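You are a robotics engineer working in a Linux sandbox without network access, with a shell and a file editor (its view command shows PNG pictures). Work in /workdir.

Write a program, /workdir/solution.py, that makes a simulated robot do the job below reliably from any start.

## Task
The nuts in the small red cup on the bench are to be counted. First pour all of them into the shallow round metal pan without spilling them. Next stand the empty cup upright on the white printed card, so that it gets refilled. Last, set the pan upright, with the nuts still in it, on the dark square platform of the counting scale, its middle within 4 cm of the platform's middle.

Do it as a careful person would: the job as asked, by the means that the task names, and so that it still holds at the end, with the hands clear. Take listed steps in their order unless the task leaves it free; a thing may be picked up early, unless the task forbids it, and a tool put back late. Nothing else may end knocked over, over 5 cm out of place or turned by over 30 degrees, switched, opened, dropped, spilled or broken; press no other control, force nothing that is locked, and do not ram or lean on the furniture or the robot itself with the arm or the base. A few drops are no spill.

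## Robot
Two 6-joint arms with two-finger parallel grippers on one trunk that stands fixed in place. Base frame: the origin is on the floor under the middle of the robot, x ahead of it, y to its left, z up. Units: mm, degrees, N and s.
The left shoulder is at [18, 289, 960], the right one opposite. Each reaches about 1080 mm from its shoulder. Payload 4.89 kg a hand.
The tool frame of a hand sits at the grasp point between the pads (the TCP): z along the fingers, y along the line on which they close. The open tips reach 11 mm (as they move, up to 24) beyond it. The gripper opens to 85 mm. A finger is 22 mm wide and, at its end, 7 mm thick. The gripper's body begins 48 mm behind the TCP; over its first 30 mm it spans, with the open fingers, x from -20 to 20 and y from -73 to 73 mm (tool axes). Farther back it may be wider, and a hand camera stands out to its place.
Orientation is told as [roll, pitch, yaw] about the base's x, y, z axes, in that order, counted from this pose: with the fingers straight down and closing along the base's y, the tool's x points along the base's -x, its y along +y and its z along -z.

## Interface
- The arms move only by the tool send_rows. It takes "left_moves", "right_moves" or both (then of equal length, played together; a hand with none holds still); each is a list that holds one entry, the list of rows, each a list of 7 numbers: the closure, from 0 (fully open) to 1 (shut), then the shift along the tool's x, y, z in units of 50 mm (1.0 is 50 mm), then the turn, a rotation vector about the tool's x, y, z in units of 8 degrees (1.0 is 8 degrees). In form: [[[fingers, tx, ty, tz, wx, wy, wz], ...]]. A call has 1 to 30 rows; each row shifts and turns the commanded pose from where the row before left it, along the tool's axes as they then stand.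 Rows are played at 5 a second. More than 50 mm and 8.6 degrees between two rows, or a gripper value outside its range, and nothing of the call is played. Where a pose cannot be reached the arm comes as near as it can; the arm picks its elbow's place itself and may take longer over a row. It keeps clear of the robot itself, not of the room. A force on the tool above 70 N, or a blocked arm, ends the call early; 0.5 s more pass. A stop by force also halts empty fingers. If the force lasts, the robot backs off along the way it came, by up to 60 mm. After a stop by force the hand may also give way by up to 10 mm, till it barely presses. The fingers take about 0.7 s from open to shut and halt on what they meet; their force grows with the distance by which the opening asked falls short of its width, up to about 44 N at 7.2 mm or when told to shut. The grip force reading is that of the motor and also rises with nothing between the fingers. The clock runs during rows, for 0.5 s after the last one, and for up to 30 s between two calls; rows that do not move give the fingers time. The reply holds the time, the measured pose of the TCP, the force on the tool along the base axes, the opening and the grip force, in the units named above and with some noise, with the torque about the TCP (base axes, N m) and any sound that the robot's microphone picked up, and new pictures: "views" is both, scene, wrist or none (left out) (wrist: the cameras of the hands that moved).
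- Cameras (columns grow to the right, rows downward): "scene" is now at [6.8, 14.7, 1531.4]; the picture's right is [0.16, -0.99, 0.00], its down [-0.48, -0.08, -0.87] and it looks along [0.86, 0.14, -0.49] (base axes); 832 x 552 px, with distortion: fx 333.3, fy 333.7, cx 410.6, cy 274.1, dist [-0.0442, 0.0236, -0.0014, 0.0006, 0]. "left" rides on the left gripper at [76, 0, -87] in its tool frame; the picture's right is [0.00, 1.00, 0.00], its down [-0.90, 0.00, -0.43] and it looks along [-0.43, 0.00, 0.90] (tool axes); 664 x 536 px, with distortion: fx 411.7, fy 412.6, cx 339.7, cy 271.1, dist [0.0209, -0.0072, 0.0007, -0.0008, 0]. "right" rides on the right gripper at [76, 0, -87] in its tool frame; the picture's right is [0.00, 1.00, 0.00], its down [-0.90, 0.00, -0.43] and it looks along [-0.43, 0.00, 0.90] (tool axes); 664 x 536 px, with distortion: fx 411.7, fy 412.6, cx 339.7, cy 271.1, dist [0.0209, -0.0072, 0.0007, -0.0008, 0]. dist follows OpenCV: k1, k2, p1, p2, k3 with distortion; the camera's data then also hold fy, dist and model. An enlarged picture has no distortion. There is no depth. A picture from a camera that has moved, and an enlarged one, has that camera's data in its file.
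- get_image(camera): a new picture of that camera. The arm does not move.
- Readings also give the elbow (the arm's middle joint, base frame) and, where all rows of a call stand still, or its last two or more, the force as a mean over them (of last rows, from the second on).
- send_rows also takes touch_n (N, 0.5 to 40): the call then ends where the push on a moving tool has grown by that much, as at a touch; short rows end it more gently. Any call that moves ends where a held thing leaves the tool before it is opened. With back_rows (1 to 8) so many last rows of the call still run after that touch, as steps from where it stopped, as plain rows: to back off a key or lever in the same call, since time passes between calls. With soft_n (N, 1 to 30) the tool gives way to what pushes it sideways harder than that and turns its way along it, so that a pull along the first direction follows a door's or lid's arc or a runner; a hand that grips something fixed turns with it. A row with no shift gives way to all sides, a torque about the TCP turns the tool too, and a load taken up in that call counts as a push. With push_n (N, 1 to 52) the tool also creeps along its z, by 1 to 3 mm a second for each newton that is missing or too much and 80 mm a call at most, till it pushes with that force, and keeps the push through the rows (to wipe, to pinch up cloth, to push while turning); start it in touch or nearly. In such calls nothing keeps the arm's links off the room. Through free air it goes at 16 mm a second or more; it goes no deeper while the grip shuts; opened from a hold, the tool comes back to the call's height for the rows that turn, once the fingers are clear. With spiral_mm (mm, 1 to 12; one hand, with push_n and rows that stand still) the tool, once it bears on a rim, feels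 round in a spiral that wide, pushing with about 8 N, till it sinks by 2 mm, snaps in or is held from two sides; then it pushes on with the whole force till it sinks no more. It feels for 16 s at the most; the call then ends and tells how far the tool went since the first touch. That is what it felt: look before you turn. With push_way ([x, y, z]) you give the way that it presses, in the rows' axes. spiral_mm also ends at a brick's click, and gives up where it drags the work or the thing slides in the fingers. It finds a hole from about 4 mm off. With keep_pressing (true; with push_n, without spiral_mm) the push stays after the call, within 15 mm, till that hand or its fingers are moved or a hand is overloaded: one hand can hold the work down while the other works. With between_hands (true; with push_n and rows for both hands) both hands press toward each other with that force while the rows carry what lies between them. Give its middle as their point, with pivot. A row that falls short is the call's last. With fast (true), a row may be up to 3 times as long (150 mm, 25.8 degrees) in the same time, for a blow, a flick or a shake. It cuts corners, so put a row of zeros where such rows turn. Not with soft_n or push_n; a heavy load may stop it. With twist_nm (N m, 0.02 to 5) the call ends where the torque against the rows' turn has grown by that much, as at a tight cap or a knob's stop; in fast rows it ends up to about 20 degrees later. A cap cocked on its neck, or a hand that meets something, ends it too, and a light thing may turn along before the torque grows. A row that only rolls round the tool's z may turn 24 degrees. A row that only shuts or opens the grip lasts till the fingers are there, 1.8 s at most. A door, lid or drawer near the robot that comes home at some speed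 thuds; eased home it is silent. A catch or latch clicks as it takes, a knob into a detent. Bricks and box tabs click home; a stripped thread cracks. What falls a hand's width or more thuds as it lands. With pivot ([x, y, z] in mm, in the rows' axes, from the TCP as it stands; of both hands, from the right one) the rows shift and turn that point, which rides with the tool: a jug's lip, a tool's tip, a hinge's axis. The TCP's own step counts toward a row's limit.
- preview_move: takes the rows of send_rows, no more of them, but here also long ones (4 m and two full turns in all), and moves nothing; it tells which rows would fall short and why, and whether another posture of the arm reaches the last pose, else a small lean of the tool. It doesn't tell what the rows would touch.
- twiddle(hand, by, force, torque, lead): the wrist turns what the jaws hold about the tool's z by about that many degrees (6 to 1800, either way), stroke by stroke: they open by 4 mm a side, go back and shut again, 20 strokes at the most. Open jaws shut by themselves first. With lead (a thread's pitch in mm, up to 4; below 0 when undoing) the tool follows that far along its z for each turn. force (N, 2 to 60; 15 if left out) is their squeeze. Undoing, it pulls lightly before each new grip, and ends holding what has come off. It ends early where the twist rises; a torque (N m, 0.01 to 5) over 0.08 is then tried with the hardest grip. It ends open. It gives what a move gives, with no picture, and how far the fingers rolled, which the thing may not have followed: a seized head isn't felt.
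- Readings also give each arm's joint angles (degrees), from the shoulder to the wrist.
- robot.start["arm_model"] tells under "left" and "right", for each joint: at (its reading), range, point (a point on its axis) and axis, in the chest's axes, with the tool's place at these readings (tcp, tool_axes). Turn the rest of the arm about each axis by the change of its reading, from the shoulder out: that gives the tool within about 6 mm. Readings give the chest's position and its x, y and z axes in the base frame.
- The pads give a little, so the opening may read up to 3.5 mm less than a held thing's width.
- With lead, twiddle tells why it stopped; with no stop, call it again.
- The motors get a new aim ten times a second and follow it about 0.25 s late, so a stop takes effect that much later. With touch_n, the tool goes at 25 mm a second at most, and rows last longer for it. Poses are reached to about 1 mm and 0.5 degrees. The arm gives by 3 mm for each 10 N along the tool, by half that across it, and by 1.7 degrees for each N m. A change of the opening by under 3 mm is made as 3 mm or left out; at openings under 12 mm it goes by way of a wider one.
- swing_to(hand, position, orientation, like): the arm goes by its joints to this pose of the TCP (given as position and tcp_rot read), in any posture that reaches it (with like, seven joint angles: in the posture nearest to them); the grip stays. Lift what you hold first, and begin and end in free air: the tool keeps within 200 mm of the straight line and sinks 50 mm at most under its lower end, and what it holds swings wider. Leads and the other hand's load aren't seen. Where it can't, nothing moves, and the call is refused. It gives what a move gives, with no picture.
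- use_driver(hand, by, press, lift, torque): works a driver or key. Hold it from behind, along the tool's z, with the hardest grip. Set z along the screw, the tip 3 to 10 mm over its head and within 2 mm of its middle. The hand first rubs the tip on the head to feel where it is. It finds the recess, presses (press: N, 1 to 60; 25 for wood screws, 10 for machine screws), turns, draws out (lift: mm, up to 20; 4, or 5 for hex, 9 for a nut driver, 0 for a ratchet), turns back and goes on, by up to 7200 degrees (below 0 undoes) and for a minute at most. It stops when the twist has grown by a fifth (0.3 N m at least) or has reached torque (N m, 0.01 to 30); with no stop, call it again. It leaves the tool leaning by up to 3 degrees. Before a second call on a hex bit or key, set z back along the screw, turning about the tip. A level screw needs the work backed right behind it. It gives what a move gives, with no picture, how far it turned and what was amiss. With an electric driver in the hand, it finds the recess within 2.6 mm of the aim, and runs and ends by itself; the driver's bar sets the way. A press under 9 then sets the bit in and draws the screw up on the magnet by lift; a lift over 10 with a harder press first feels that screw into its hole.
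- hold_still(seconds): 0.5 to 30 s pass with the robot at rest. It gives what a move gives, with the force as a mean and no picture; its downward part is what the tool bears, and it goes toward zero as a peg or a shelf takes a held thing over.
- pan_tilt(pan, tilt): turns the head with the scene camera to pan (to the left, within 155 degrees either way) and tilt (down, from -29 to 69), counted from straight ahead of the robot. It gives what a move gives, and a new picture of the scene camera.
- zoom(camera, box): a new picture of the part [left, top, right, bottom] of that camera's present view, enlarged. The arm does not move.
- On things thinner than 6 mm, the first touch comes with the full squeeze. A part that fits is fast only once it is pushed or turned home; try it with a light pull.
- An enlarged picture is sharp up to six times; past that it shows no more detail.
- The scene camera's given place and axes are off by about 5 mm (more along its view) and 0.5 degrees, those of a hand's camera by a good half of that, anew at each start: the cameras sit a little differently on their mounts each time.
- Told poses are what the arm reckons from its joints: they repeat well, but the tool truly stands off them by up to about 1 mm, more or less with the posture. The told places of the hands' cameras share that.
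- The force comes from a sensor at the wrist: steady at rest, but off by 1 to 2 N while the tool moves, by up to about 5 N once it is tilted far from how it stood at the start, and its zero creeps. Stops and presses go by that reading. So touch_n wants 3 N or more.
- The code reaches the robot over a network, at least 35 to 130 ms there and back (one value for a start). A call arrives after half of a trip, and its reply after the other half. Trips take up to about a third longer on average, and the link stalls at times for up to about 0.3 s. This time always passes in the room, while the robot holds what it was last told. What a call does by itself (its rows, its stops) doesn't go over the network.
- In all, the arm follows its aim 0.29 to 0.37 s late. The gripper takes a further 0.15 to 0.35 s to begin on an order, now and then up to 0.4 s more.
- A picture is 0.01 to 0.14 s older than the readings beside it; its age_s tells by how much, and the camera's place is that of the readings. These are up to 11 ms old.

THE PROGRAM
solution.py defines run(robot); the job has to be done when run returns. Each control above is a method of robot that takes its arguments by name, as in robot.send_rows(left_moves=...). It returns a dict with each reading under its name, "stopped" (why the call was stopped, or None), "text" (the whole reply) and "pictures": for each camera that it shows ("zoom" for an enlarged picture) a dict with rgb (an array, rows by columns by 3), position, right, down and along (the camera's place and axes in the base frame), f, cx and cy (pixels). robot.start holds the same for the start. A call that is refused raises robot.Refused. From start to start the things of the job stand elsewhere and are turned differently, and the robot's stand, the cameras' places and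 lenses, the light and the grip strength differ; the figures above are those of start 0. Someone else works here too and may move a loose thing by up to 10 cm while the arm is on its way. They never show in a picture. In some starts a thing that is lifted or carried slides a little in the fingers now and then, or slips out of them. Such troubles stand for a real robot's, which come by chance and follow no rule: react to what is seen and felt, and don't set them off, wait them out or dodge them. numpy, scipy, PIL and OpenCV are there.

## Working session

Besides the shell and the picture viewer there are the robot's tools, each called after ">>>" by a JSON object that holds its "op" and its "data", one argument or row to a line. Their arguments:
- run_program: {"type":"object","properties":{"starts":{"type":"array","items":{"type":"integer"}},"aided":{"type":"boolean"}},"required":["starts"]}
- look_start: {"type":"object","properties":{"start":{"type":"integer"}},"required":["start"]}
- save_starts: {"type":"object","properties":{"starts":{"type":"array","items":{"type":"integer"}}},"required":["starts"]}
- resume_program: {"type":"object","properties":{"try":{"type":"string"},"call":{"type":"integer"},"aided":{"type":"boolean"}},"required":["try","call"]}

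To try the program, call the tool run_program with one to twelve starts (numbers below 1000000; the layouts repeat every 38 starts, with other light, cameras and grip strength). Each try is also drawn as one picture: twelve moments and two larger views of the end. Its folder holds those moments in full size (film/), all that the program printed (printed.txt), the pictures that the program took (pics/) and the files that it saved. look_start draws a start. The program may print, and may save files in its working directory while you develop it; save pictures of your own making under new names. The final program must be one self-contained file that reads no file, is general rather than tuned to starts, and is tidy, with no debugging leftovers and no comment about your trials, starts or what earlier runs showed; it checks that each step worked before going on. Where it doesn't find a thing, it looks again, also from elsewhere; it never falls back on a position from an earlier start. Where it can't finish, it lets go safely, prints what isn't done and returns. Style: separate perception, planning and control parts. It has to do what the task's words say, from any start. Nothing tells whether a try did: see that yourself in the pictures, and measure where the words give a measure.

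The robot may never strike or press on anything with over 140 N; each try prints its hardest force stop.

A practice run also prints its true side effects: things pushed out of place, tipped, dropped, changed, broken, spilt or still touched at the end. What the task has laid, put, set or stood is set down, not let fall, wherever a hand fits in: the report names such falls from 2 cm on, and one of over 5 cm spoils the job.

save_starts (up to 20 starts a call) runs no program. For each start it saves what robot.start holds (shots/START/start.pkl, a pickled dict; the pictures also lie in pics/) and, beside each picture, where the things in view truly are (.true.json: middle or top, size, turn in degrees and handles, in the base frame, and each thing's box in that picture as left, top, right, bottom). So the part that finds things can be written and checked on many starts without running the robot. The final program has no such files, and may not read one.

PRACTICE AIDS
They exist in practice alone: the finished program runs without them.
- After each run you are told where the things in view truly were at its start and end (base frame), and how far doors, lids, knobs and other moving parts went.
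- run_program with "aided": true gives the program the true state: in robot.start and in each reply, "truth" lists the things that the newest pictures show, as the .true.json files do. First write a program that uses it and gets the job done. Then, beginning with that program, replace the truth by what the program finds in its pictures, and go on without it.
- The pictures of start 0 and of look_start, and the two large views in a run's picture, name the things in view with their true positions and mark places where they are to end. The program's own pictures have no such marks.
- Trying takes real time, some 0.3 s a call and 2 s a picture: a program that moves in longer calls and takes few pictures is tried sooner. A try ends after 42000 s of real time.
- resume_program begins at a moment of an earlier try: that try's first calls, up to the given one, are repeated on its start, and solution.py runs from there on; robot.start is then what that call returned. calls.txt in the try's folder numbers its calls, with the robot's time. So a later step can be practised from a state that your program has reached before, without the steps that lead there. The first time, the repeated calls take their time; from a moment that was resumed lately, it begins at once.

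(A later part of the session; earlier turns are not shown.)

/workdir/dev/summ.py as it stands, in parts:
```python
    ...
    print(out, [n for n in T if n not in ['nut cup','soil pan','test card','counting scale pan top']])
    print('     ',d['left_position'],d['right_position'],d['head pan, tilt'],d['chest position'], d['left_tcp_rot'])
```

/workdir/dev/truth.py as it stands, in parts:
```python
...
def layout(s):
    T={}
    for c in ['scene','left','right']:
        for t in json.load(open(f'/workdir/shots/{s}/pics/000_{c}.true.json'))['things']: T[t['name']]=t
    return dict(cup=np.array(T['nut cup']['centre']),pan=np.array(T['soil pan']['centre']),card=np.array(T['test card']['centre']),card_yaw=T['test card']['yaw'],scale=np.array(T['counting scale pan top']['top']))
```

View /workdir/dev/m.png

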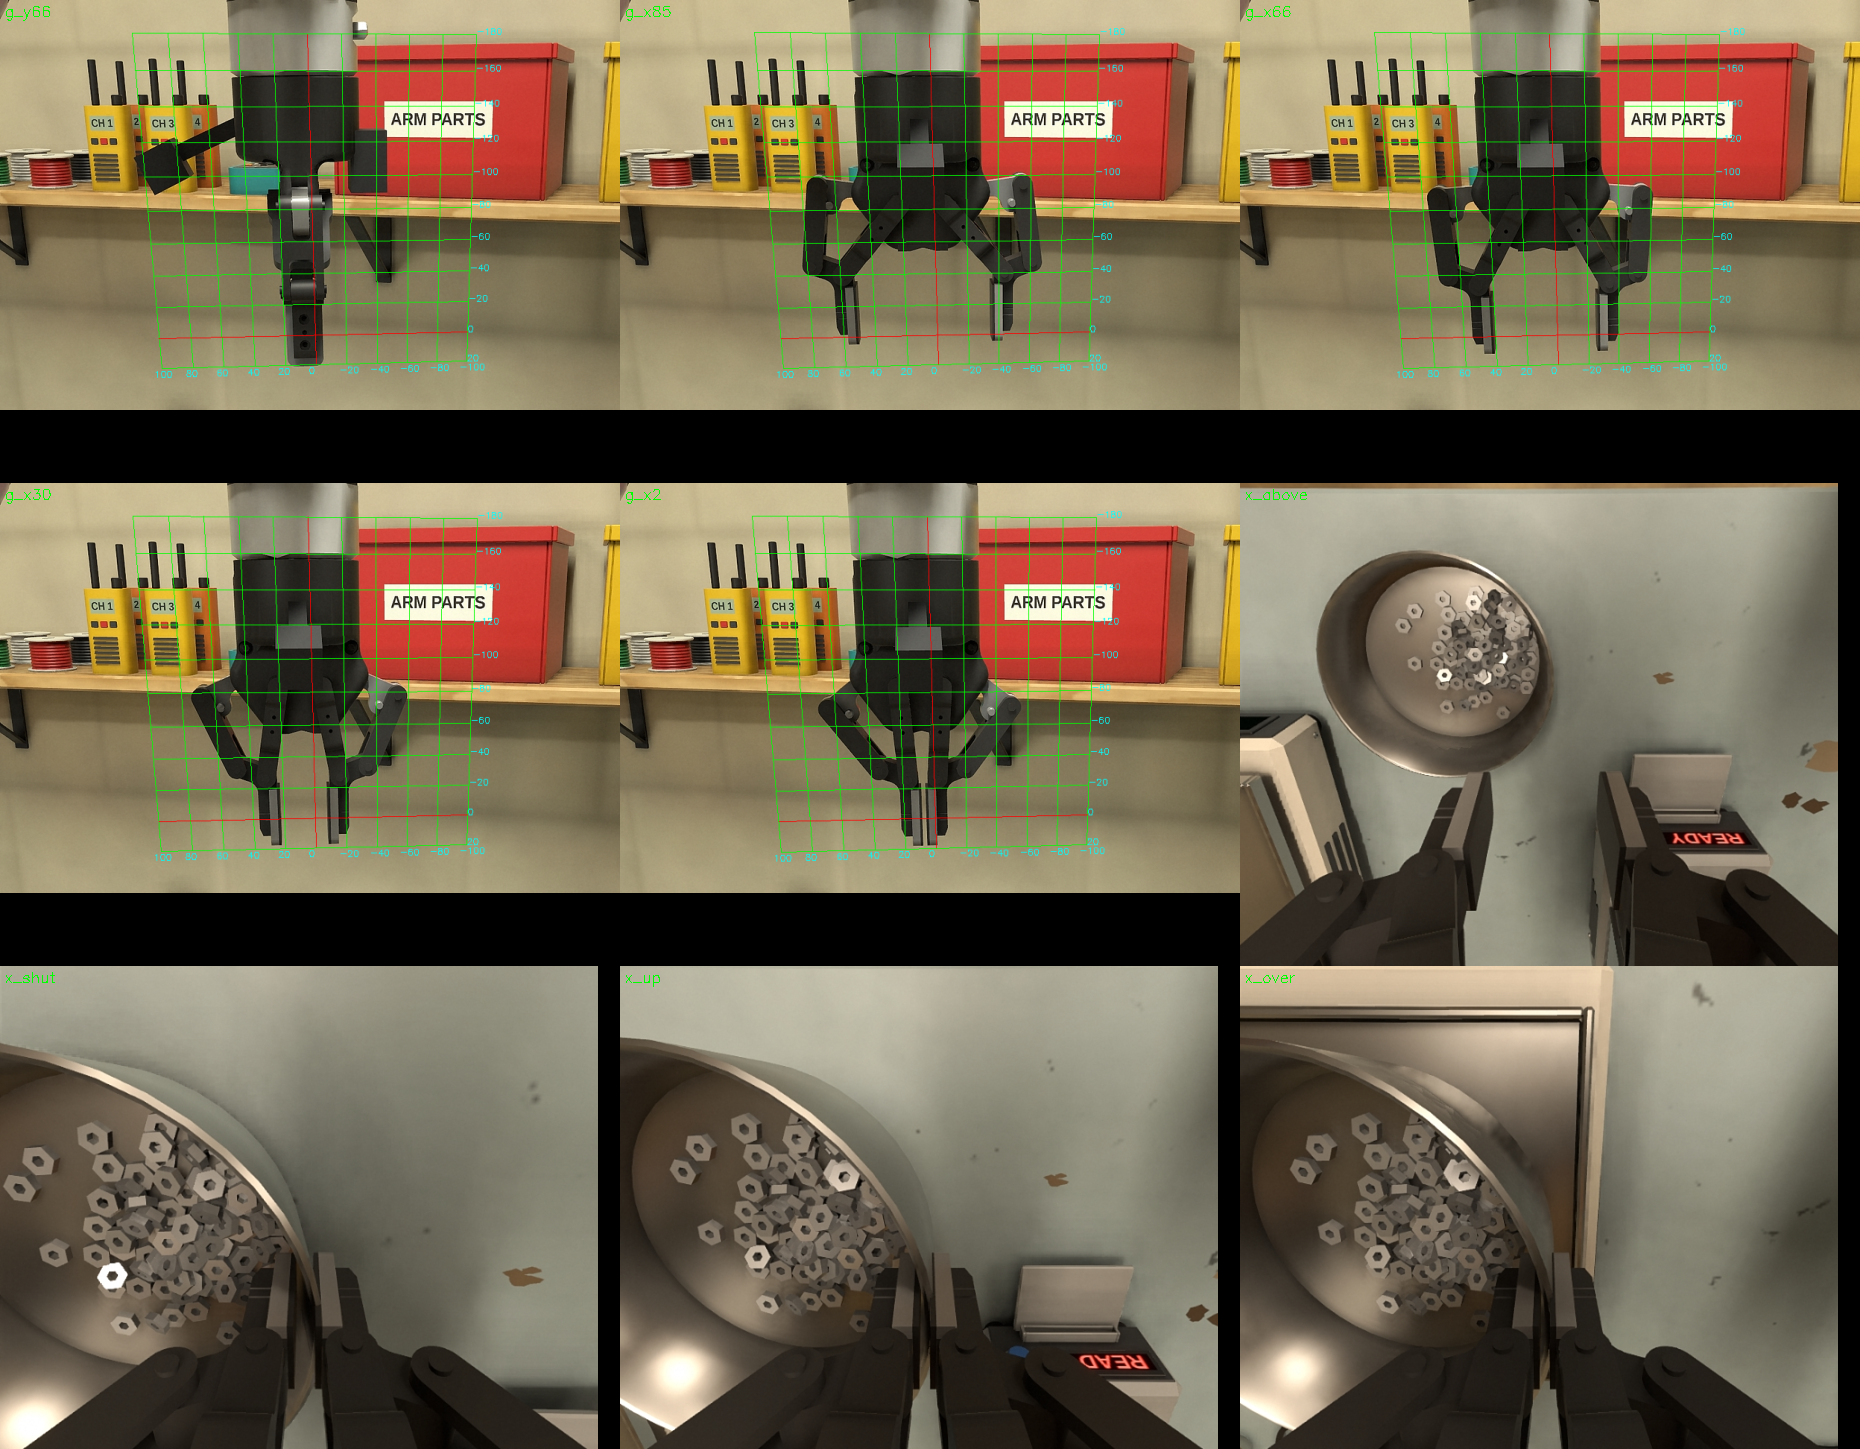

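```bash
cd /workdir; cat > dev/p_base.py <<'E'
"""Pour the nuts into the pan, stand the cup on the card, set the pan on the scale.

The right hand works the cup from the side; the left hand watches the pour and carries the pan
by its wall. Parts: geometry, perception, planning, control, and the job that ties them together.
Units are mm, degrees and N, in the robot's base frame unless said otherwise.
"""
from dataclasses import dataclass, replace
from itertools import product

import cv2
import numpy as np
from scipy import ndimage
from scipy.optimize import least_squares
from scipy.spatial.transform import Rotation


# =================================================================================================
# The things of the job
# =================================================================================================

@dataclass(frozen=True)
class Vessel:
    """A round, open, slightly flared vessel. Its own frame sits in the middle of its foot."""
    name: str
    rim_radius: float
    foot_radius: float
    height: float

    def radius_at(self, height):
        return self.foot_radius + (self.rim_radius - self.foot_radius) * height / self.height

    @property
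    def flare(self):
        return np.degrees(np.arctan2(self.rim_radius - self.foot_radius, self.height))


CUP = Vessel("cup", 35.0, 31.5, 75.0)
PAN = Vessel("pan", 75.0, 67.0, 50.0)
BENCH_Z = 860.0
CARD_SIZE = (127.0, 76.0)
CARD_Z = BENCH_Z + 2.0
PLATFORM_SIZE = (200.0, 180.0)
PLATFORM_Z = BENCH_Z + 72.0
PLATFORM_LIP = 10.0
SCALE_SIZE = (232.0, 256.0)

# The part of the room that the hands can work in: (least, greatest) x and y.
WORK_AREA = ((440.0, 1120.0), (-640.0, 680.0))


class Trouble(Exception):
    """A step cannot be done, or did not work."""


# =================================================================================================
# Geometry. A pose is a 4 x 4 matrix; most functions also take stacks of them.
# =================================================================================================

X, Y, Z = np.eye(3)
FINGERS_DOWN = np.diag([-1.0, 1.0, -1.0, 1.0])


def shift(vector):
    vector = np.asarray(vector, float)
    pose = np.broadcast_to(np.eye(4), vector.shape[:-1] + (4, 4)).copy()
    pose[..., :3, 3] = vector
    return pose


def turn(axis, degrees):
    degrees = np.asarray(degrees, float)
    pose = shift(np.zeros(degrees.shape + (3,)))
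    vectors = np.radians(degrees).reshape(-1, 1) * axis
    pose[..., :3, :3] = Rotation.from_rotvec(vectors).as_matrix().reshape(degrees.shape + (3, 3))
    return pose


def place_of(pose):
    return pose[..., :3, 3]


def transform(pose, points):
    """The points (n x 3), given in the pose's frame, in the frame that the pose is given in."""
    return points @ np.swapaxes(pose[..., :3, :3], -1, -2) + place_of(pose)[..., None, :]


def direction(azimuth):
    azimuth = np.radians(azimuth)
    return np.stack([np.cos(azimuth), np.sin(azimuth), np.zeros_like(azimuth)], -1)


def azimuth_of(vector):
    return np.degrees(np.arctan2(vector[..., 1], vector[..., 0]))


def level_distance(a, b):
    return np.linalg.norm((np.asarray(a) - b)[..., :2], axis=-1)


def tilt_of(pose):
    return np.degrees(np.arccos(np.clip(pose[..., 2, 2], -1, 1)))


def ring(radius, height, count):
    return radius * direction(np.arange(count) * 360.0 / count) + height * Z


def rotation_between(a, b):
    """The rotation vector from pose a to pose b, in degrees about a's axes."""
    return Rotation.from_matrix(a[:3, :3].T @ b[:3, :3]).as_rotvec(degrees=True)


def interpolate(waypoints, step, angle):
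    """Poses along straight lines through the waypoints, without the first waypoint."""
    poses = []
    for a, b in zip(waypoints[:-1], waypoints[1:]):
        way, rotation = place_of(b) - place_of(a), rotation_between(a, b)
        length = max(np.linalg.norm(way) / step, np.linalg.norm(rotation) / angle)
        count = max(1, int(np.ceil(length - 1e-6)))
        for part in np.arange(1, count + 1) / count:
            poses.append(shift(part * way) @ a @ turn(rotation, part))
    return np.array(poses)


def pose_from_reading(position, roll_pitch_yaw):
    pose = shift(position)
    pose[:3, :3] = Rotation.from_euler("xyz", roll_pitch_yaw, degrees=True).as_matrix()
    return pose @ FINGERS_DOWN


def orientation_reading(pose):
    return Rotation.from_matrix((pose @ FINGERS_DOWN)[:3, :3]).as_euler("xyz", degrees=True)


class Kinematics:
    """Closed-form joint angles of one arm, with its measures taken from the robot's arm model.

    The left arm is the mirror image of the right one. With the wrist flipped, a hand that points
    forward has its camera on top and the forearm above it.
    """

    TURNING = [0, 1, 3, 4, 5, 6]  # the third of the seven joint readings never moves

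    def __init__(self, start, hand, flipped):
        model = start["arm_model"][hand]
        self.mirror = np.array([1.0, -1.0 if hand == "left" else 1.0, 1.0])
        self.wrist_sign = -1.0 if flipped else 1.0
        self.low, self.high = np.array(model["range"])[self.TURNING].T
        base, shoulder, elbow, wrist1, wrist2, wrist3 = (
            np.array(model["point"])[self.TURNING] * self.mirror)
        along, across = direction(model["at"][0]), direction(model["at"][0] + 90.0)
        tcp = np.array(model["tcp"]) * self.mirror
        tool_z = np.array(model["tool_axes"])[2] * self.mirror
        self.base = base + np.array(start["chest position"]) * self.mirror
        self.upper = np.hypot((elbow - shoulder) @ along, (elbow - shoulder) @ Z)
        self.fore = np.hypot((wrist1 - elbow) @ along, (wrist1 - elbow) @ Z)
        self.forearm_offset = (wrist1 - base) @ across
        self.wrist_offset = (wrist2 - base) @ across
        self.tool_length = (tcp - wrist2) @ tool_z
        self.wrist_link = np.linalg.norm(np.cross(wrist3 - wrist2, tool_z))

    def solve(self, poses):
        """Joint angles, and points along the forearm and the wrist. Out of reach, the elbow is 0."""
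        tool_x, tool_z = poses[..., :3, 0] * self.mirror, poses[..., :3, 2] * self.mirror
        centre = place_of(poses) * self.mirror - self.tool_length * tool_z - self.base
        radius = np.hypot(centre[..., 0], centre[..., 1])
        q1 = azimuth_of(centre) - np.degrees(np.arcsin(np.minimum(self.wrist_offset / radius, 1)))
        along, across = direction(q1), direction(q1 + 90.0)
        q5 = self.wrist_sign * np.arccos(np.clip(np.sum(tool_z * across, -1), -1, 1))
        pitch = np.arctan2(self.wrist_sign * np.sum(tool_z * along, -1),
                           -self.wrist_sign * tool_z[..., 2])
        link = np.cos(pitch)[..., None] * along + np.sin(pitch)[..., None] * Z
        wrist2 = centre - self.wrist_link * link
        out, up = np.sum(wrist2 * along, -1), wrist2[..., 2]
        cosine = (out**2 + up**2 - self.upper**2 - self.fore**2) / (2 * self.upper * self.fore)
        q3 = np.arccos(np.clip(cosine, -1, 1))
        q2 = np.arctan2(out, up) - np.arctan2(self.fore * np.sin(q3),
                                              self.upper + self.fore * np.cos(q3))
        q6 = np.arctan2(-np.sum(np.cross(link, tool_x) * tool_z, -1), -np.sum(link * tool_x, -1))
        joints = np.stack([q1, *np.degrees([q2, q3, pitch + q2 + q3, q5, q6])], -1)
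        middle = (self.low + self.high) / 2
        joints = (joints - middle + 180.0) % 360.0 - 180.0 + middle

        wrist1 = wrist2 - (self.wrist_offset - self.forearm_offset) * across
        elbow = (self.upper * (np.sin(q2)[..., None] * along + np.cos(q2)[..., None] * Z)
                 + self.forearm_offset * across)
        points = [elbow + part * (wrist1 - elbow) for part in np.linspace(0.2, 1.0, 6)]
        points += [wrist1 - 20 * across, (wrist1 + wrist2) / 2, wrist2, (wrist2 + centre) / 2,
                   centre, centre - 20 * tool_z]
        return joints, (np.stack(points, -2) + self.base) * self.mirror

    def ease(self, joints):
        """How many degrees the joints keep from their stops, full stretch and a locked wrist."""
        stops = np.minimum(joints - self.low, self.high - joints).min(-1)
        wrist = np.abs(joints[..., 4])
        return np.minimum(stops, np.minimum(wrist - 15.0, 155.0 - wrist))

    def seven_joints(self, pose):
        return np.insert(self.solve(pose)[0], 2, 0.0).tolist()
E
cat > dev/p_plan.py <<'E'


# =================================================================================================
# Planning
# =================================================================================================

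FULL_OPENING = 85.0
CUP_WIDTH = 66.0
PAN_OPENING = 30.0
LINK_RADIUS = 44.0
LEAST_EASE = 6.0       # degrees that every joint keeps in hand
SLIDE_ALLOWANCE = 26.0  # room under a carried thing, which may slide down in the fingers
NUT_DEPTH = 14.0       # how high the nuts may lie in the pan
CARRY_HEIGHT = 34.0


def hand_spheres(opening):
    """Spheres (x, y, z, radius; tool frame) that cover the hand at this opening."""
    tip = np.interp(opening, [0, 30, 66, 85], [24, 22, 17, 11])
    widest = np.interp(opening, [0, 30, 85], [50, 55, 62])
    spheres = [(78, 0, -97, 20), (52, 0, -115, 9), (-42, 0, -94, 17), (-42, 0, -110, 17)]
    spheres += [(0, 0, z, 40) for z in range(-115, -230, -25)]
    spheres += [(0, y, -72, 20) for y in (-24, 0, 24)]
    for side in (-1, 1):
        spheres += [(x, side * (opening / 2 + 4), tip - back, 4)
                    for x in (-7, 7) for back in (4, 14, 24, 34)]
        knuckle, joint = np.array([opening / 2 + 19, tip - 46]), np.array([widest, tip - 97])
        for part in np.linspace(0, 1, 4):
            y, z = knuckle + part * (joint - knuckle)
            spheres += [(x, side * y, z, 10) for x in (-7, 7)]
    return np.array(spheres, float)


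def vessel_spheres(vessel, count=20):
    """Points on the vessel's outside, as spheres of no size in its own frame."""
    rings = [ring(vessel.radius_at(h), h, count) for h in np.linspace(0, vessel.height, 4)]
    points = np.vstack(rings + [ring(vessel.foot_radius / 2, 0.0, 8)])
    return np.column_stack([points, np.zeros(len(points))])


def loaded_hand(opening, vessel, grasp):
    """Spheres of the hand and of what it holds. A grasp is the tool's pose in the vessel's frame."""
    load = vessel_spheres(vessel)
    load[:, :3] = transform(np.linalg.inv(grasp), load[:, :3])
    return np.vstack([hand_spheres(opening), load])


def vessel_distance(vessel, foot, points, filled_to):
    """Distance of the points from the wall of a standing vessel and from what it is filled with."""
    radial, height = level_distance(points, foot), points[..., 2] - foot[2]
    wall = vessel.radius_at(np.clip(height, 0, vessel.height))
    to_wall = np.hypot(radial - wall, np.maximum(height - vessel.height, 0))
    return np.where(radial < wall, np.minimum(to_wall, height - filled_to), to_wall)


@dataclass(frozen=True)
class World:
    """What is in the way: the bench with all that stays on it, and the vessels that stand there."""
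    field: np.ndarray   # distance from the relief, on the relief's grid and upward from the bench
    free: np.ndarray    # for each cell, how far the bare bench reaches around it
    cup: np.ndarray = None
    pan: np.ndarray = None

    @classmethod
    def from_relief(cls, heights, on_bench):
        levels = np.arange(0.0, RELIEF_TOP + 60.0, CELL)
        field = ndimage.distance_transform_edt(levels > heights[..., None], sampling=CELL)
        free = ndimage.distance_transform_edt(on_bench & (heights < LOW_RELIEF), sampling=CELL)
        return cls(field.astype(np.float32), free)

    def distance(self, points):
        index = np.moveaxis((points - [WORK_AREA[0][0], WORK_AREA[1][0], BENCH_Z]) / CELL, -1, 0)
        distance = ndimage.map_coordinates(self.field, index, order=1, mode="nearest")
        distance = distance + np.maximum(index[2] - self.field.shape[2], 0) * CELL
        distance = np.minimum(distance, points[..., 2] - BENCH_Z)
        if self.cup is not None:
            distance = np.minimum(distance, vessel_distance(CUP, self.cup, points, CUP.height))
        if self.pan is not None:
            distance = np.minimum(distance, vessel_distance(PAN, self.pan, points, 0.0))
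        return distance


class Planner:
    """Chooses grasps and paths for one arm."""

    def __init__(self, kinematics):
        self.kinematics = kinematics

    def judge(self, world, poses, spheres):
        """For each pose: the least gap to the world, and the joints' ease."""
        joints, links = self.kinematics.solve(poses)
        hand_gap = (world.distance(transform(poses, spheres[:, :3])) - spheres[:, 3]).min(-1)
        link_gap = world.distance(links).min(-1) - LINK_RADIUS
        return np.minimum(hand_gap, link_gap), self.kinematics.ease(joints)

    def can_follow(self, poses):
        joints = self.kinematics.solve(poses)[0]
        smooth = np.abs(np.diff(joints, axis=0)).max(initial=0) < 40
        return smooth and self.kinematics.ease(joints).min() > LEAST_EASE / 2

    def route(self, world, start, goal, spheres, gap=SLIDE_ALLOWANCE):
        """Waypoints of the lowest way that keeps the gap, or at least what its two ends keep."""
        end_gaps = self.judge(world, np.array([start, goal]), spheres)[0]
        options = []
        for rise, detour in product(range(0, 260, 20), (0, 50, 100)):
            level = max(start[2, 3], goal[2, 3]) + rise
            above = [shift((level - pose[2, 3]) * Z) @ pose for pose in (start, goal)]
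            halves = interpolate(above, 5.0, 1.0)
            middle = shift(-detour * X) @ halves[(len(halves) - 1) // 2]
            options.append((rise + detour / 2, [start, above[0], middle, above[1], goal]))
        options.append((-1, [start, goal]))
        for _, waypoints in sorted(options, key=lambda option: option[0]):
            poses = interpolate(waypoints, 12.0, 4.0)
            if not self.can_follow(poses):
                continue
            from_ends = [np.linalg.norm(place_of(poses) - place_of(end), axis=-1)
                         for end in (start, goal)]
            wanted = np.minimum(gap, np.min([end_gap - 3 + np.maximum(far - 60, 0) / 4 for
                                             end_gap, far in zip(end_gaps, from_ends)], axis=0))
            if np.all(self.judge(world, poses, spheres)[0] >= wanted):
                return waypoints[1:]
        raise Trouble("there is no free way for the hand")


def side_grasp(pitch, height):
    """The tool in the cup's frame: it points along x and down by pitch, with its camera on top."""
    return shift(height * Z) @ turn(Z, 180) @ FINGERS_DOWN @ turn(Y, 90 - pitch) @ shift(-5 * Z)


@dataclass(frozen=True)
class Pour:
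    tilts: np.ndarray
    poses: np.ndarray   # of the tool, one for each tilt
    cost: float

    def between(self, first, last):
        """The poses from one tilt on to another, in either order."""
        low, high = sorted((first, last))
        chosen = self.poses[(self.tilts >= low) & (self.tilts <= high)]
        return list(chosen if first <= last else chosen[::-1])


class CupPlanner(Planner):
    GRASPS = ((25, 38), (25, 46), (35, 42), (45, 44))   # pitch and height, the best first
    HEADINGS = np.arange(-60.0, 101.0, 5.0)
    BACK_OFF = (110.0, 45.0)    # where the hand stops to look on its way in
    TILTS = np.arange(0.0, 141.0, 10.0)
    LIP_HEIGHTS = np.arange(60.0, 181.0, 5.0)
    LIP_SETBACK = 30.0          # the nuts leave with some speed, so the lip stays short of the middle
    HIGHEST_POUR = 100.0

    def approach(self, tool):
        """The stations on the way in to a side grasp; the last is the grasp itself."""
        far, near = self.BACK_OFF
        return [tool @ shift(-far * Z), tool @ shift(-near * Z), tool]

    def headings(self, world, foot, grasp):
        """A score for each heading of the open hand around a cup that stands there."""
        tools = shift(foot) @ turn(Z, self.HEADINGS) @ grasp
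        way_in = tools[:, None] @ shift(-np.linspace(0, self.BACK_OFF[0], 8)[:, None] * Z)
        gap, ease = self.judge(replace(world, cup=None), way_in, hand_spheres(FULL_OPENING))
        gap, ease = gap.min(1), ease.min(1)
        score = np.minimum(gap, 18) + 0.15 * np.minimum(ease, 45) + 0.02 * ease
        return tools, np.where((gap > 1) & (ease > LEAST_EASE), score, -np.inf)

    def grasps(self, world, foot):
        """Ways to take the cup, as (tool pose, grasp), the best first."""
        found = []
        for rank, (pitch, height) in enumerate(self.GRASPS):
            grasp = side_grasp(pitch, height)
            tools, score = self.headings(world, foot, grasp)
            if np.isfinite(score.max()):
                found.append((score.max() - 3 * rank, tools[score.argmax()], grasp))
        return [entry[1:] for entry in sorted(found, key=lambda entry: -entry[0])]

    def set_down(self, world, foot, grasp):
        """The tool's pose with the held cup standing there, such that the hand can leave again."""
        tools, score = self.headings(world, foot, grasp)
        if not np.isfinite(score.max()):
            raise Trouble("the hand has no room to stand the cup there")
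        return tools[score.argmax()]

    def pour(self, world, grasp):
        """The pour into world.pan that has the lip lowest, or None.

        The cup turns about its lip. The way that it pours, and where on its rim the lip lies as
        seen from the hand, are searched; for each tilt, the lip is as low as all gaps allow.
        """
        spheres = loaded_hand(CUP_WIDTH, CUP, grasp)
        heading = azimuth_of(world.pan - self.kinematics.base)
        from_lip = shift(-CUP.rim_radius * X - CUP.height * Z)
        options = []
        for side, aside, swerve in product((1, -1), (55, 65, 75, 85), range(-40, 41, 10)):
            lip = shift(world.pan) @ turn(Z, heading + swerve + side * aside)
            lip = lip @ shift(-self.LIP_SETBACK * X)
            tools = lip @ turn(Y, self.TILTS) @ from_lip @ turn(Z, -side * aside) @ grasp
            option = self.lowest_pour(world, tools, spheres)
            if option is not None:
                options.append(option)
        return min(options, key=lambda option: option.cost, default=None)

    def lowest_pour(self, world, tools, spheres):
        poses = shift(self.LIP_HEIGHTS[:, None] * Z)[:, None] @ tools
        if self.kinematics.ease(self.kinematics.solve(poses)[0]).max(0).min() < LEAST_EASE:
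            return None
        gap, ease = self.judge(world, poses, spheres)
        wanted = np.interp(self.TILTS, [40, 90], [SLIDE_ALLOWANCE, 12.0])
        fits = np.logical_and.accumulate((gap >= wanted)[::-1], axis=0)[::-1]
        if not fits.any(0).all():
            return None
        level, each = fits.argmax(0), np.arange(len(self.TILTS))
        level[1:-1] = np.maximum(level[1:-1], (level[:-2] + level[2:]) // 2)
        heights, ease = self.LIP_HEIGHTS[level], ease[level, each].min()
        running = heights[(self.TILTS >= 90) & (self.TILTS <= 120)]
        if ease < LEAST_EASE or running.max() > self.HIGHEST_POUR:
            return None
        if not self.can_follow(poses[level, each]):
            return None
        cost = running.mean() + 0.2 * heights[-2:].mean() - 0.4 * min(ease, 30)
        return Pour(self.TILTS, poses[level, each], cost)


def wall_grasp(depth, slant, camera_side):
    """The tool in the pan's frame, pinching the wall at x, with the tips so deep under the rim.

    The fingers lie along the flared wall, slanted in its plane to give the arm more reach.
    """
    height = PAN.height - depth + 24.0
    wall = shift((PAN.radius_at(height) - 2.0) * X + height * Z) @ turn(Y, PAN.flare)
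    return wall @ turn(Z, 90 * camera_side) @ FINGERS_DOWN @ turn(Y, slant)


class PanPlanner(Planner):
    AZIMUTHS = np.arange(0.0, 360.0, 10.0)
    DEPTH = 31.0
    BACK_OFF = 70.0

    def stations(self, world, foot, grasp, rise):
        """The tool at each azimuth around a pan that stands there, and a score for each."""
        tools = shift(foot) @ turn(Z, self.AZIMUTHS) @ grasp
        way_in = tools[:, None] @ shift(-np.linspace(0, self.BACK_OFF, 4)[:, None] * Z)
        poses = np.concatenate([way_in, (shift(rise * Z) @ tools)[:, None]], axis=1)
        gap, ease = self.judge(replace(world, pan=None), poses, hand_spheres(PAN_OPENING))
        gap, ease = gap.min(1), ease.min(1)
        score = np.minimum(gap, 15) + 0.3 * np.minimum(ease, 35) + 0.02 * ease
        return tools, np.where((gap > 2) & (ease > LEAST_EASE), score, -np.inf)

    def transfers(self, world, goal):
        """Ways to bring world.pan to the goal, as (tool at the pan, tool at the goal, grasp)."""
        top = max(world.pan[2], goal[2]) + CARRY_HEIGHT + PLATFORM_LIP
        swing = np.abs((self.AZIMUTHS[:, None] - self.AZIMUTHS + 180) % 360 - 180)
        found = []
        for slant, side in product((0, 12, -12, 22, -22), (1, -1)):
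            grasp = wall_grasp(self.DEPTH, slant, side)
            picks, pick_score = self.stations(world, world.pan, grasp, top - world.pan[2])
            puts, put_score = self.stations(world, goal, grasp, top - goal[2])
            score = pick_score[:, None] + put_score - 0.03 * swing - 0.2 * abs(slant)
            score[swing > 100] = -np.inf
            for i in np.flatnonzero(np.isfinite(score.max(1))):
                found.append((score[i].max(), picks[i], puts[score[i].argmax()], grasp))
        return [entry[1:] for entry in sorted(found, key=lambda entry: -entry[0])]
E
cat > dev/p_see0.py <<'E'
CELL=5.0; RELIEF_TOP=250.0; LOW_RELIEF=10.0
GRID=np.stack(np.meshgrid(np.arange(*WORK_AREA[0],CELL),np.arange(*WORK_AREA[1],CELL),indexing='ij'),-1)
def true_relief(sc):
    d=GRID-sc[:2]; H=np.zeros(GRID.shape[:2])
    def box(x0,x1,y0,y1,h): H[(d[...,0]>=x0)&(d[...,0]<=x1)&(d[...,1]>=y0)&(d[...,1]<=y1)]=h
    box(-128,128,-116,116,62); box(-92,92,-102,102,82); box(-85,85,-95,95,72)
    box(-90,-30,365,455,25); box(-35,150,342,478,85); box(-10,150,350,470,140); box(40,140,-345,-195,40); box(-20,300,560,900,230)
    return H,(d[...,0]>-290)&(d[...,1]>-400)
E
cat > dev/feas2.py <<'E'
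import pickle,time,sys
for f in('p_base','p_see0','p_plan'): exec(open(f'/workdir/dev/{f}.py').read())
sys.path.insert(0,'/workdir/dev'); from truth import layout
st=pickle.load(open('/workdir/shots/0/start.pkl','rb'))
KR,KL=Kinematics(st,'right',True),Kinematics(st,'left',False)
print({k:np.round(v,1) for k,v in vars(KL).items() if np.ndim(v)==0}, np.round(side_grasp(25,38),2)[:3].tolist())
cp,pp=CupPlanner(KR),PanPlanner(KL)
for s in range(38):
    L=layout(s); t=time.time()
    foot=lambda p,z=BENCH_Z:np.array([p[0],p[1],z])
    w=replace(World.from_relief(*true_relief(L['scale'])),cup=foot(L['cup']),pan=foot(L['pan']))
    G=cp.grasps(w,w.cup); out=f'{s:2d} '
    if not G: print(out,'no grasp'); continue
    tool,g=G[0]; w2=replace(w,cup=None)
    out+=f"hd {azimuth_of(tool[:3,2]):3.0f} pitch {tilt_of(tool)-90:.0f} z {g[2,3]:.0f} gap {cp.judge(w2,tool[None],hand_spheres(85))[0][0]:.0f}"
    po=cp.pour(w2,g)
    if po is None: out+=' NO POUR'
    else:
        lip=[transform(p@np.linalg.inv(g),ring(35,75,72))[:,2].min()-860 for p in po.poses]
        q=KR.solve(po.poses)[0]
        out+=f" lip {np.round(lip[8:]).astype(int).tolist()} hd {azimuth_of(po.poses[0][:3,2]):.0f} q6 {q[-1,5]:.0f} ease {KR.ease(q).min():.0f}"
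    try: T=cp.set_down(w2,foot(L['card'],CARD_Z),g); out+=f" card hd {azimuth_of(T[:3,2]):.0f}"
    except Trouble: out+=' NO CARD'
    tr=pp.transfers(replace(w,cup=foot(L['card'])),L['scale'])
    if not tr: out+=' NO PAN'
    else:
        a,b,g=tr[0]; out+=f" pan az {azimuth_of(place_of(a)-w.pan):.0f}>{azimuth_of(place_of(b)-L['scale']):.0f} lean {180-tilt_of(a):.0f} ease {KL.ease(KL.solve(shift(44*Z)@b)[0]):.0f}"
    print(out,f'{time.time()-t:.1f}s')
E
python3 dev/feas2.py
```

```text
{'wrist_sign': np.float64(1.0), 'upper': np.float64(425.0), 'fore': np.float64(392.0), 'forearm_offset': np.float64(7.1), 'wrist_offset': np.float64(134.0), 'tool_length': np.float64(242.0), 'wrist_link': np.float64(100.1)} [[0.42, -0.0, 0.91, -4.53], [-0.0, -1.0, -0.0, 0.0], [0.91, 0.0, -0.42, 40.11]]
 0 hd  15 pitch 25 z 40 gap 25 NO POUR card hd -10 pan az 140>140 lean 9 ease 40 0.3s
 1 hd  -0 pitch 25 z 40 gap 25 lip [75, 70, 65, 60, 70, 80, 95] hd 74 q6 -148 ease 10 card hd -15 pan az 140>140 lean 9 ease 40 0.5s
 2 hd  20 pitch 25 z 40 gap 25 lip [75, 70, 65, 60, 70, 80, 95] hd 78 q6 -148 ease 16 card hd -5 pan az 140>140 lean 9 ease 54 0.5s
 3 hd  20 pitch 25 z 40 gap 25 lip [80, 75, 70, 70, 75, 85, 105] hd 67 q6 -148 ease 26 card hd -15 pan az 140>140 lean 9 ease 47 0.4s
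 4 hd  20 pitch 25 z 40 gap 25 lip [90, 85, 80, 80, 85, 95, 110] hd 41 q6 -150 ease 16 card hd 5 pan az 110>110 lean 24 ease 39 0.3s
 5 hd  10 pitch 25 z 40 gap 25 lip [75, 70, 65, 60, 70, 80, 95] hd 76 q6 -148 ease 16 card hd -0 pan az 140>140 lean 9 ease 40 0.4s
 6 hd  35 pitch 25 z 40 gap 16 lip [80, 75, 70, 70, 75, 85, 105] hd 58 q6 -150 ease 13 card hd -0 pan az 140>140 lean 9 ease 47 0.4s
 7 hd  25 pitch 25 z 40 gap 25 lip [80, 75, 70, 70, 75, 85, 105] hd 63 q6 -148 ease 21 card hd -20 pan az 110>110 lean 24 ease 39 0.3s
 8 hd  25 pitch 25 z 40 gap 25 NO POUR card hd -5 pan az 140>140 lean 9 ease 30 0.2s
 9 hd  -0 pitch 25 z 40 gap 25 lip [75, 70, 65, 60, 70, 80, 95] hd 72 q6 -148 ease 16 card hd -25 pan az 140>140 lean 9 ease 30 0.4s
10 hd  25 pitch 25 z 40 gap 25 lip [80, 75, 70, 70, 75, 85, 105] hd 63 q6 -148 ease 26 card hd -5 pan az 140>140 lean 9 ease 40 0.4s
11 hd   5 pitch 25 z 40 gap 25 lip [80, 75, 70, 70, 75, 85, 105] hd 69 q6 -148 ease 24 card hd -0 pan az 140>140 lean 9 ease 40 0.3s
12 hd  -0 pitch 25 z 48 gap 4 lip [80, 75, 70, 70, 80, 90, 110] hd 69 q6 -148 ease 20 card hd -10 pan az 140>140 lean 9 ease 40 0.4s
13 hd  -0 pitch 25 z 40 gap 25 lip [75, 70, 65, 60, 70, 80, 95] hd 73 q6 -148 ease 16 card hd -20 pan az 140>140 lean 9 ease 46 0.6s
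14 hd  20 pitch 25 z 40 gap 25 lip [90, 85, 80, 80, 85, 95, 110] hd 45 q6 -150 ease 22 card hd -15 pan az 110>110 lean 24 ease 39 0.4s
15 hd  20 pitch 25 z 40 gap 25 lip [80, 75, 70, 70, 75, 85, 105] hd 28 q6 152 ease 14 card hd -0 pan az 140>140 lean 9 ease 40 0.4s
16 hd  10 pitch 25 z 40 gap 25 lip [90, 85, 80, 80, 85, 95, 110] hd 56 q6 -147 ease 24 card hd -0 pan az 110>110 lean 24 ease 39 0.4s
17 hd  10 pitch 25 z 40 gap 25 NO POUR card hd -10 pan az 100>100 lean 24 ease 37 0.3s
18 hd  10 pitch 25 z 40 gap 25 NO POUR card hd -5 pan az 140>140 lean 9 ease 40 0.2s
19 hd  25 pitch 25 z 40 gap 25 lip [80, 75, 70, 70, 75, 85, 105] hd 62 q6 -148 ease 26 card hd -0 pan az 110>110 lean 24 ease 39 0.5s
20 hd  25 pitch 25 z 40 gap 25 NO POUR card hd -0 pan az 140>140 lean 9 ease 40 0.3s
21 hd  35 pitch 25 z 40 gap 25 lip [90, 85, 80, 80, 85, 95, 110] hd 55 q6 -147 ease 27 card hd -10 pan az 110>110 lean 24 ease 39 0.3s
22 hd  10 pitch 25 z 40 gap 25 lip [75, 70, 65, 60, 70, 80, 95] hd 74 q6 -148 ease 10 card hd -15 pan az 140>140 lean 9 ease 40 0.4s
23 hd  25 pitch 25 z 40 gap 25 lip [80, 75, 70, 70, 75, 85, 105] hd 68 q6 -148 ease 26 card hd -10 pan az 140>140 lean 9 ease 60 0.4s
24 hd  20 pitch 25 z 40 gap 25 lip [75, 70, 65, 60, 70, 80, 95] hd 72 q6 -148 ease 16 card hd -15 pan az 130>130 lean 9 ease 45 0.4s
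25 hd   5 pitch 25 z 40 gap 25 lip [95, 90, 90, 90, 95, 105, 115] hd 41 q6 -149 ease 19 card hd -15 pan az 140>140 lean 9 ease 40 0.4s
26 hd  25 pitch 25 z 40 gap 25 lip [75, 70, 65, 60, 70, 80, 95] hd 77 q6 -148 ease 10 card hd -0 pan az 140>140 lean 9 ease 40 0.4s
27 hd  30 pitch 25 z 40 gap 25 lip [95, 80, 75, 70, 75, 85, 105] hd 57 q6 -148 ease 26 card hd -20 pan az 140>140 lean 9 ease 46 0.4s
28 hd  15 pitch 25 z 40 gap 25 lip [90, 85, 80, 80, 85, 95, 110] hd 40 q6 -150 ease 11 card hd -15 pan az 100>100 lean 24 ease 37 0.3s
29 hd  10 pitch 25 z 40 gap 25 lip [90, 85, 80, 80, 85, 95, 110] hd 46 q6 -150 ease 19 card hd -15 pan az 110>110 lean 24 ease 39 0.3s
30 hd  20 pitch 25 z 40 gap 25 lip [85, 75, 70, 70, 75, 85, 105] hd 55 q6 -150 ease 7 card hd -5 pan az 140>140 lean 9 ease 47 0.4s
31 hd  15 pitch 25 z 40 gap 25 lip [80, 70, 65, 60, 70, 80, 95] hd 69 q6 -148 ease 16 card hd -0 pan az 110>110 lean 24 ease 28 0.6s
32 hd  15 pitch 25 z 40 gap 25 lip [80, 75, 70, 70, 75, 85, 105] hd 63 q6 -148 ease 26 card hd -15 pan az 140>140 lean 9 ease 40 0.4s
33 hd  25 pitch 25 z 40 gap 25 lip [95, 90, 90, 90, 95, 105, 115] hd 42 q6 -149 ease 6 card hd -0 pan az 140>140 lean 9 ease 47 0.3s
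34 hd  15 pitch 25 z 40 gap 25 lip [80, 75, 70, 70, 75, 85, 105] hd 56 q6 -150 ease 12 card hd -10 pan az 140>140 lean 9 ease 47 0.4s
35 hd  15 pitch 25 z 40 gap 25 lip [75, 70, 65, 60, 70, 80, 95] hd 79 q6 -148 ease 16 card hd -20 pan az 140>140 lean 9 ease 54 0.5s
36 hd  15 pitch 25 z 40 gap 25 NO POUR card hd -0 pan az 140>140 lean 9 ease 47 0.3s
37 hd  -5 pitch 25 z 40 gap 25 lip [80, 75, 70, 70, 75, 85, 105] hd 63 q6 -148 ease 17 card hd -10 pan az 140>140 lean 9 ease 40 0.4s
```

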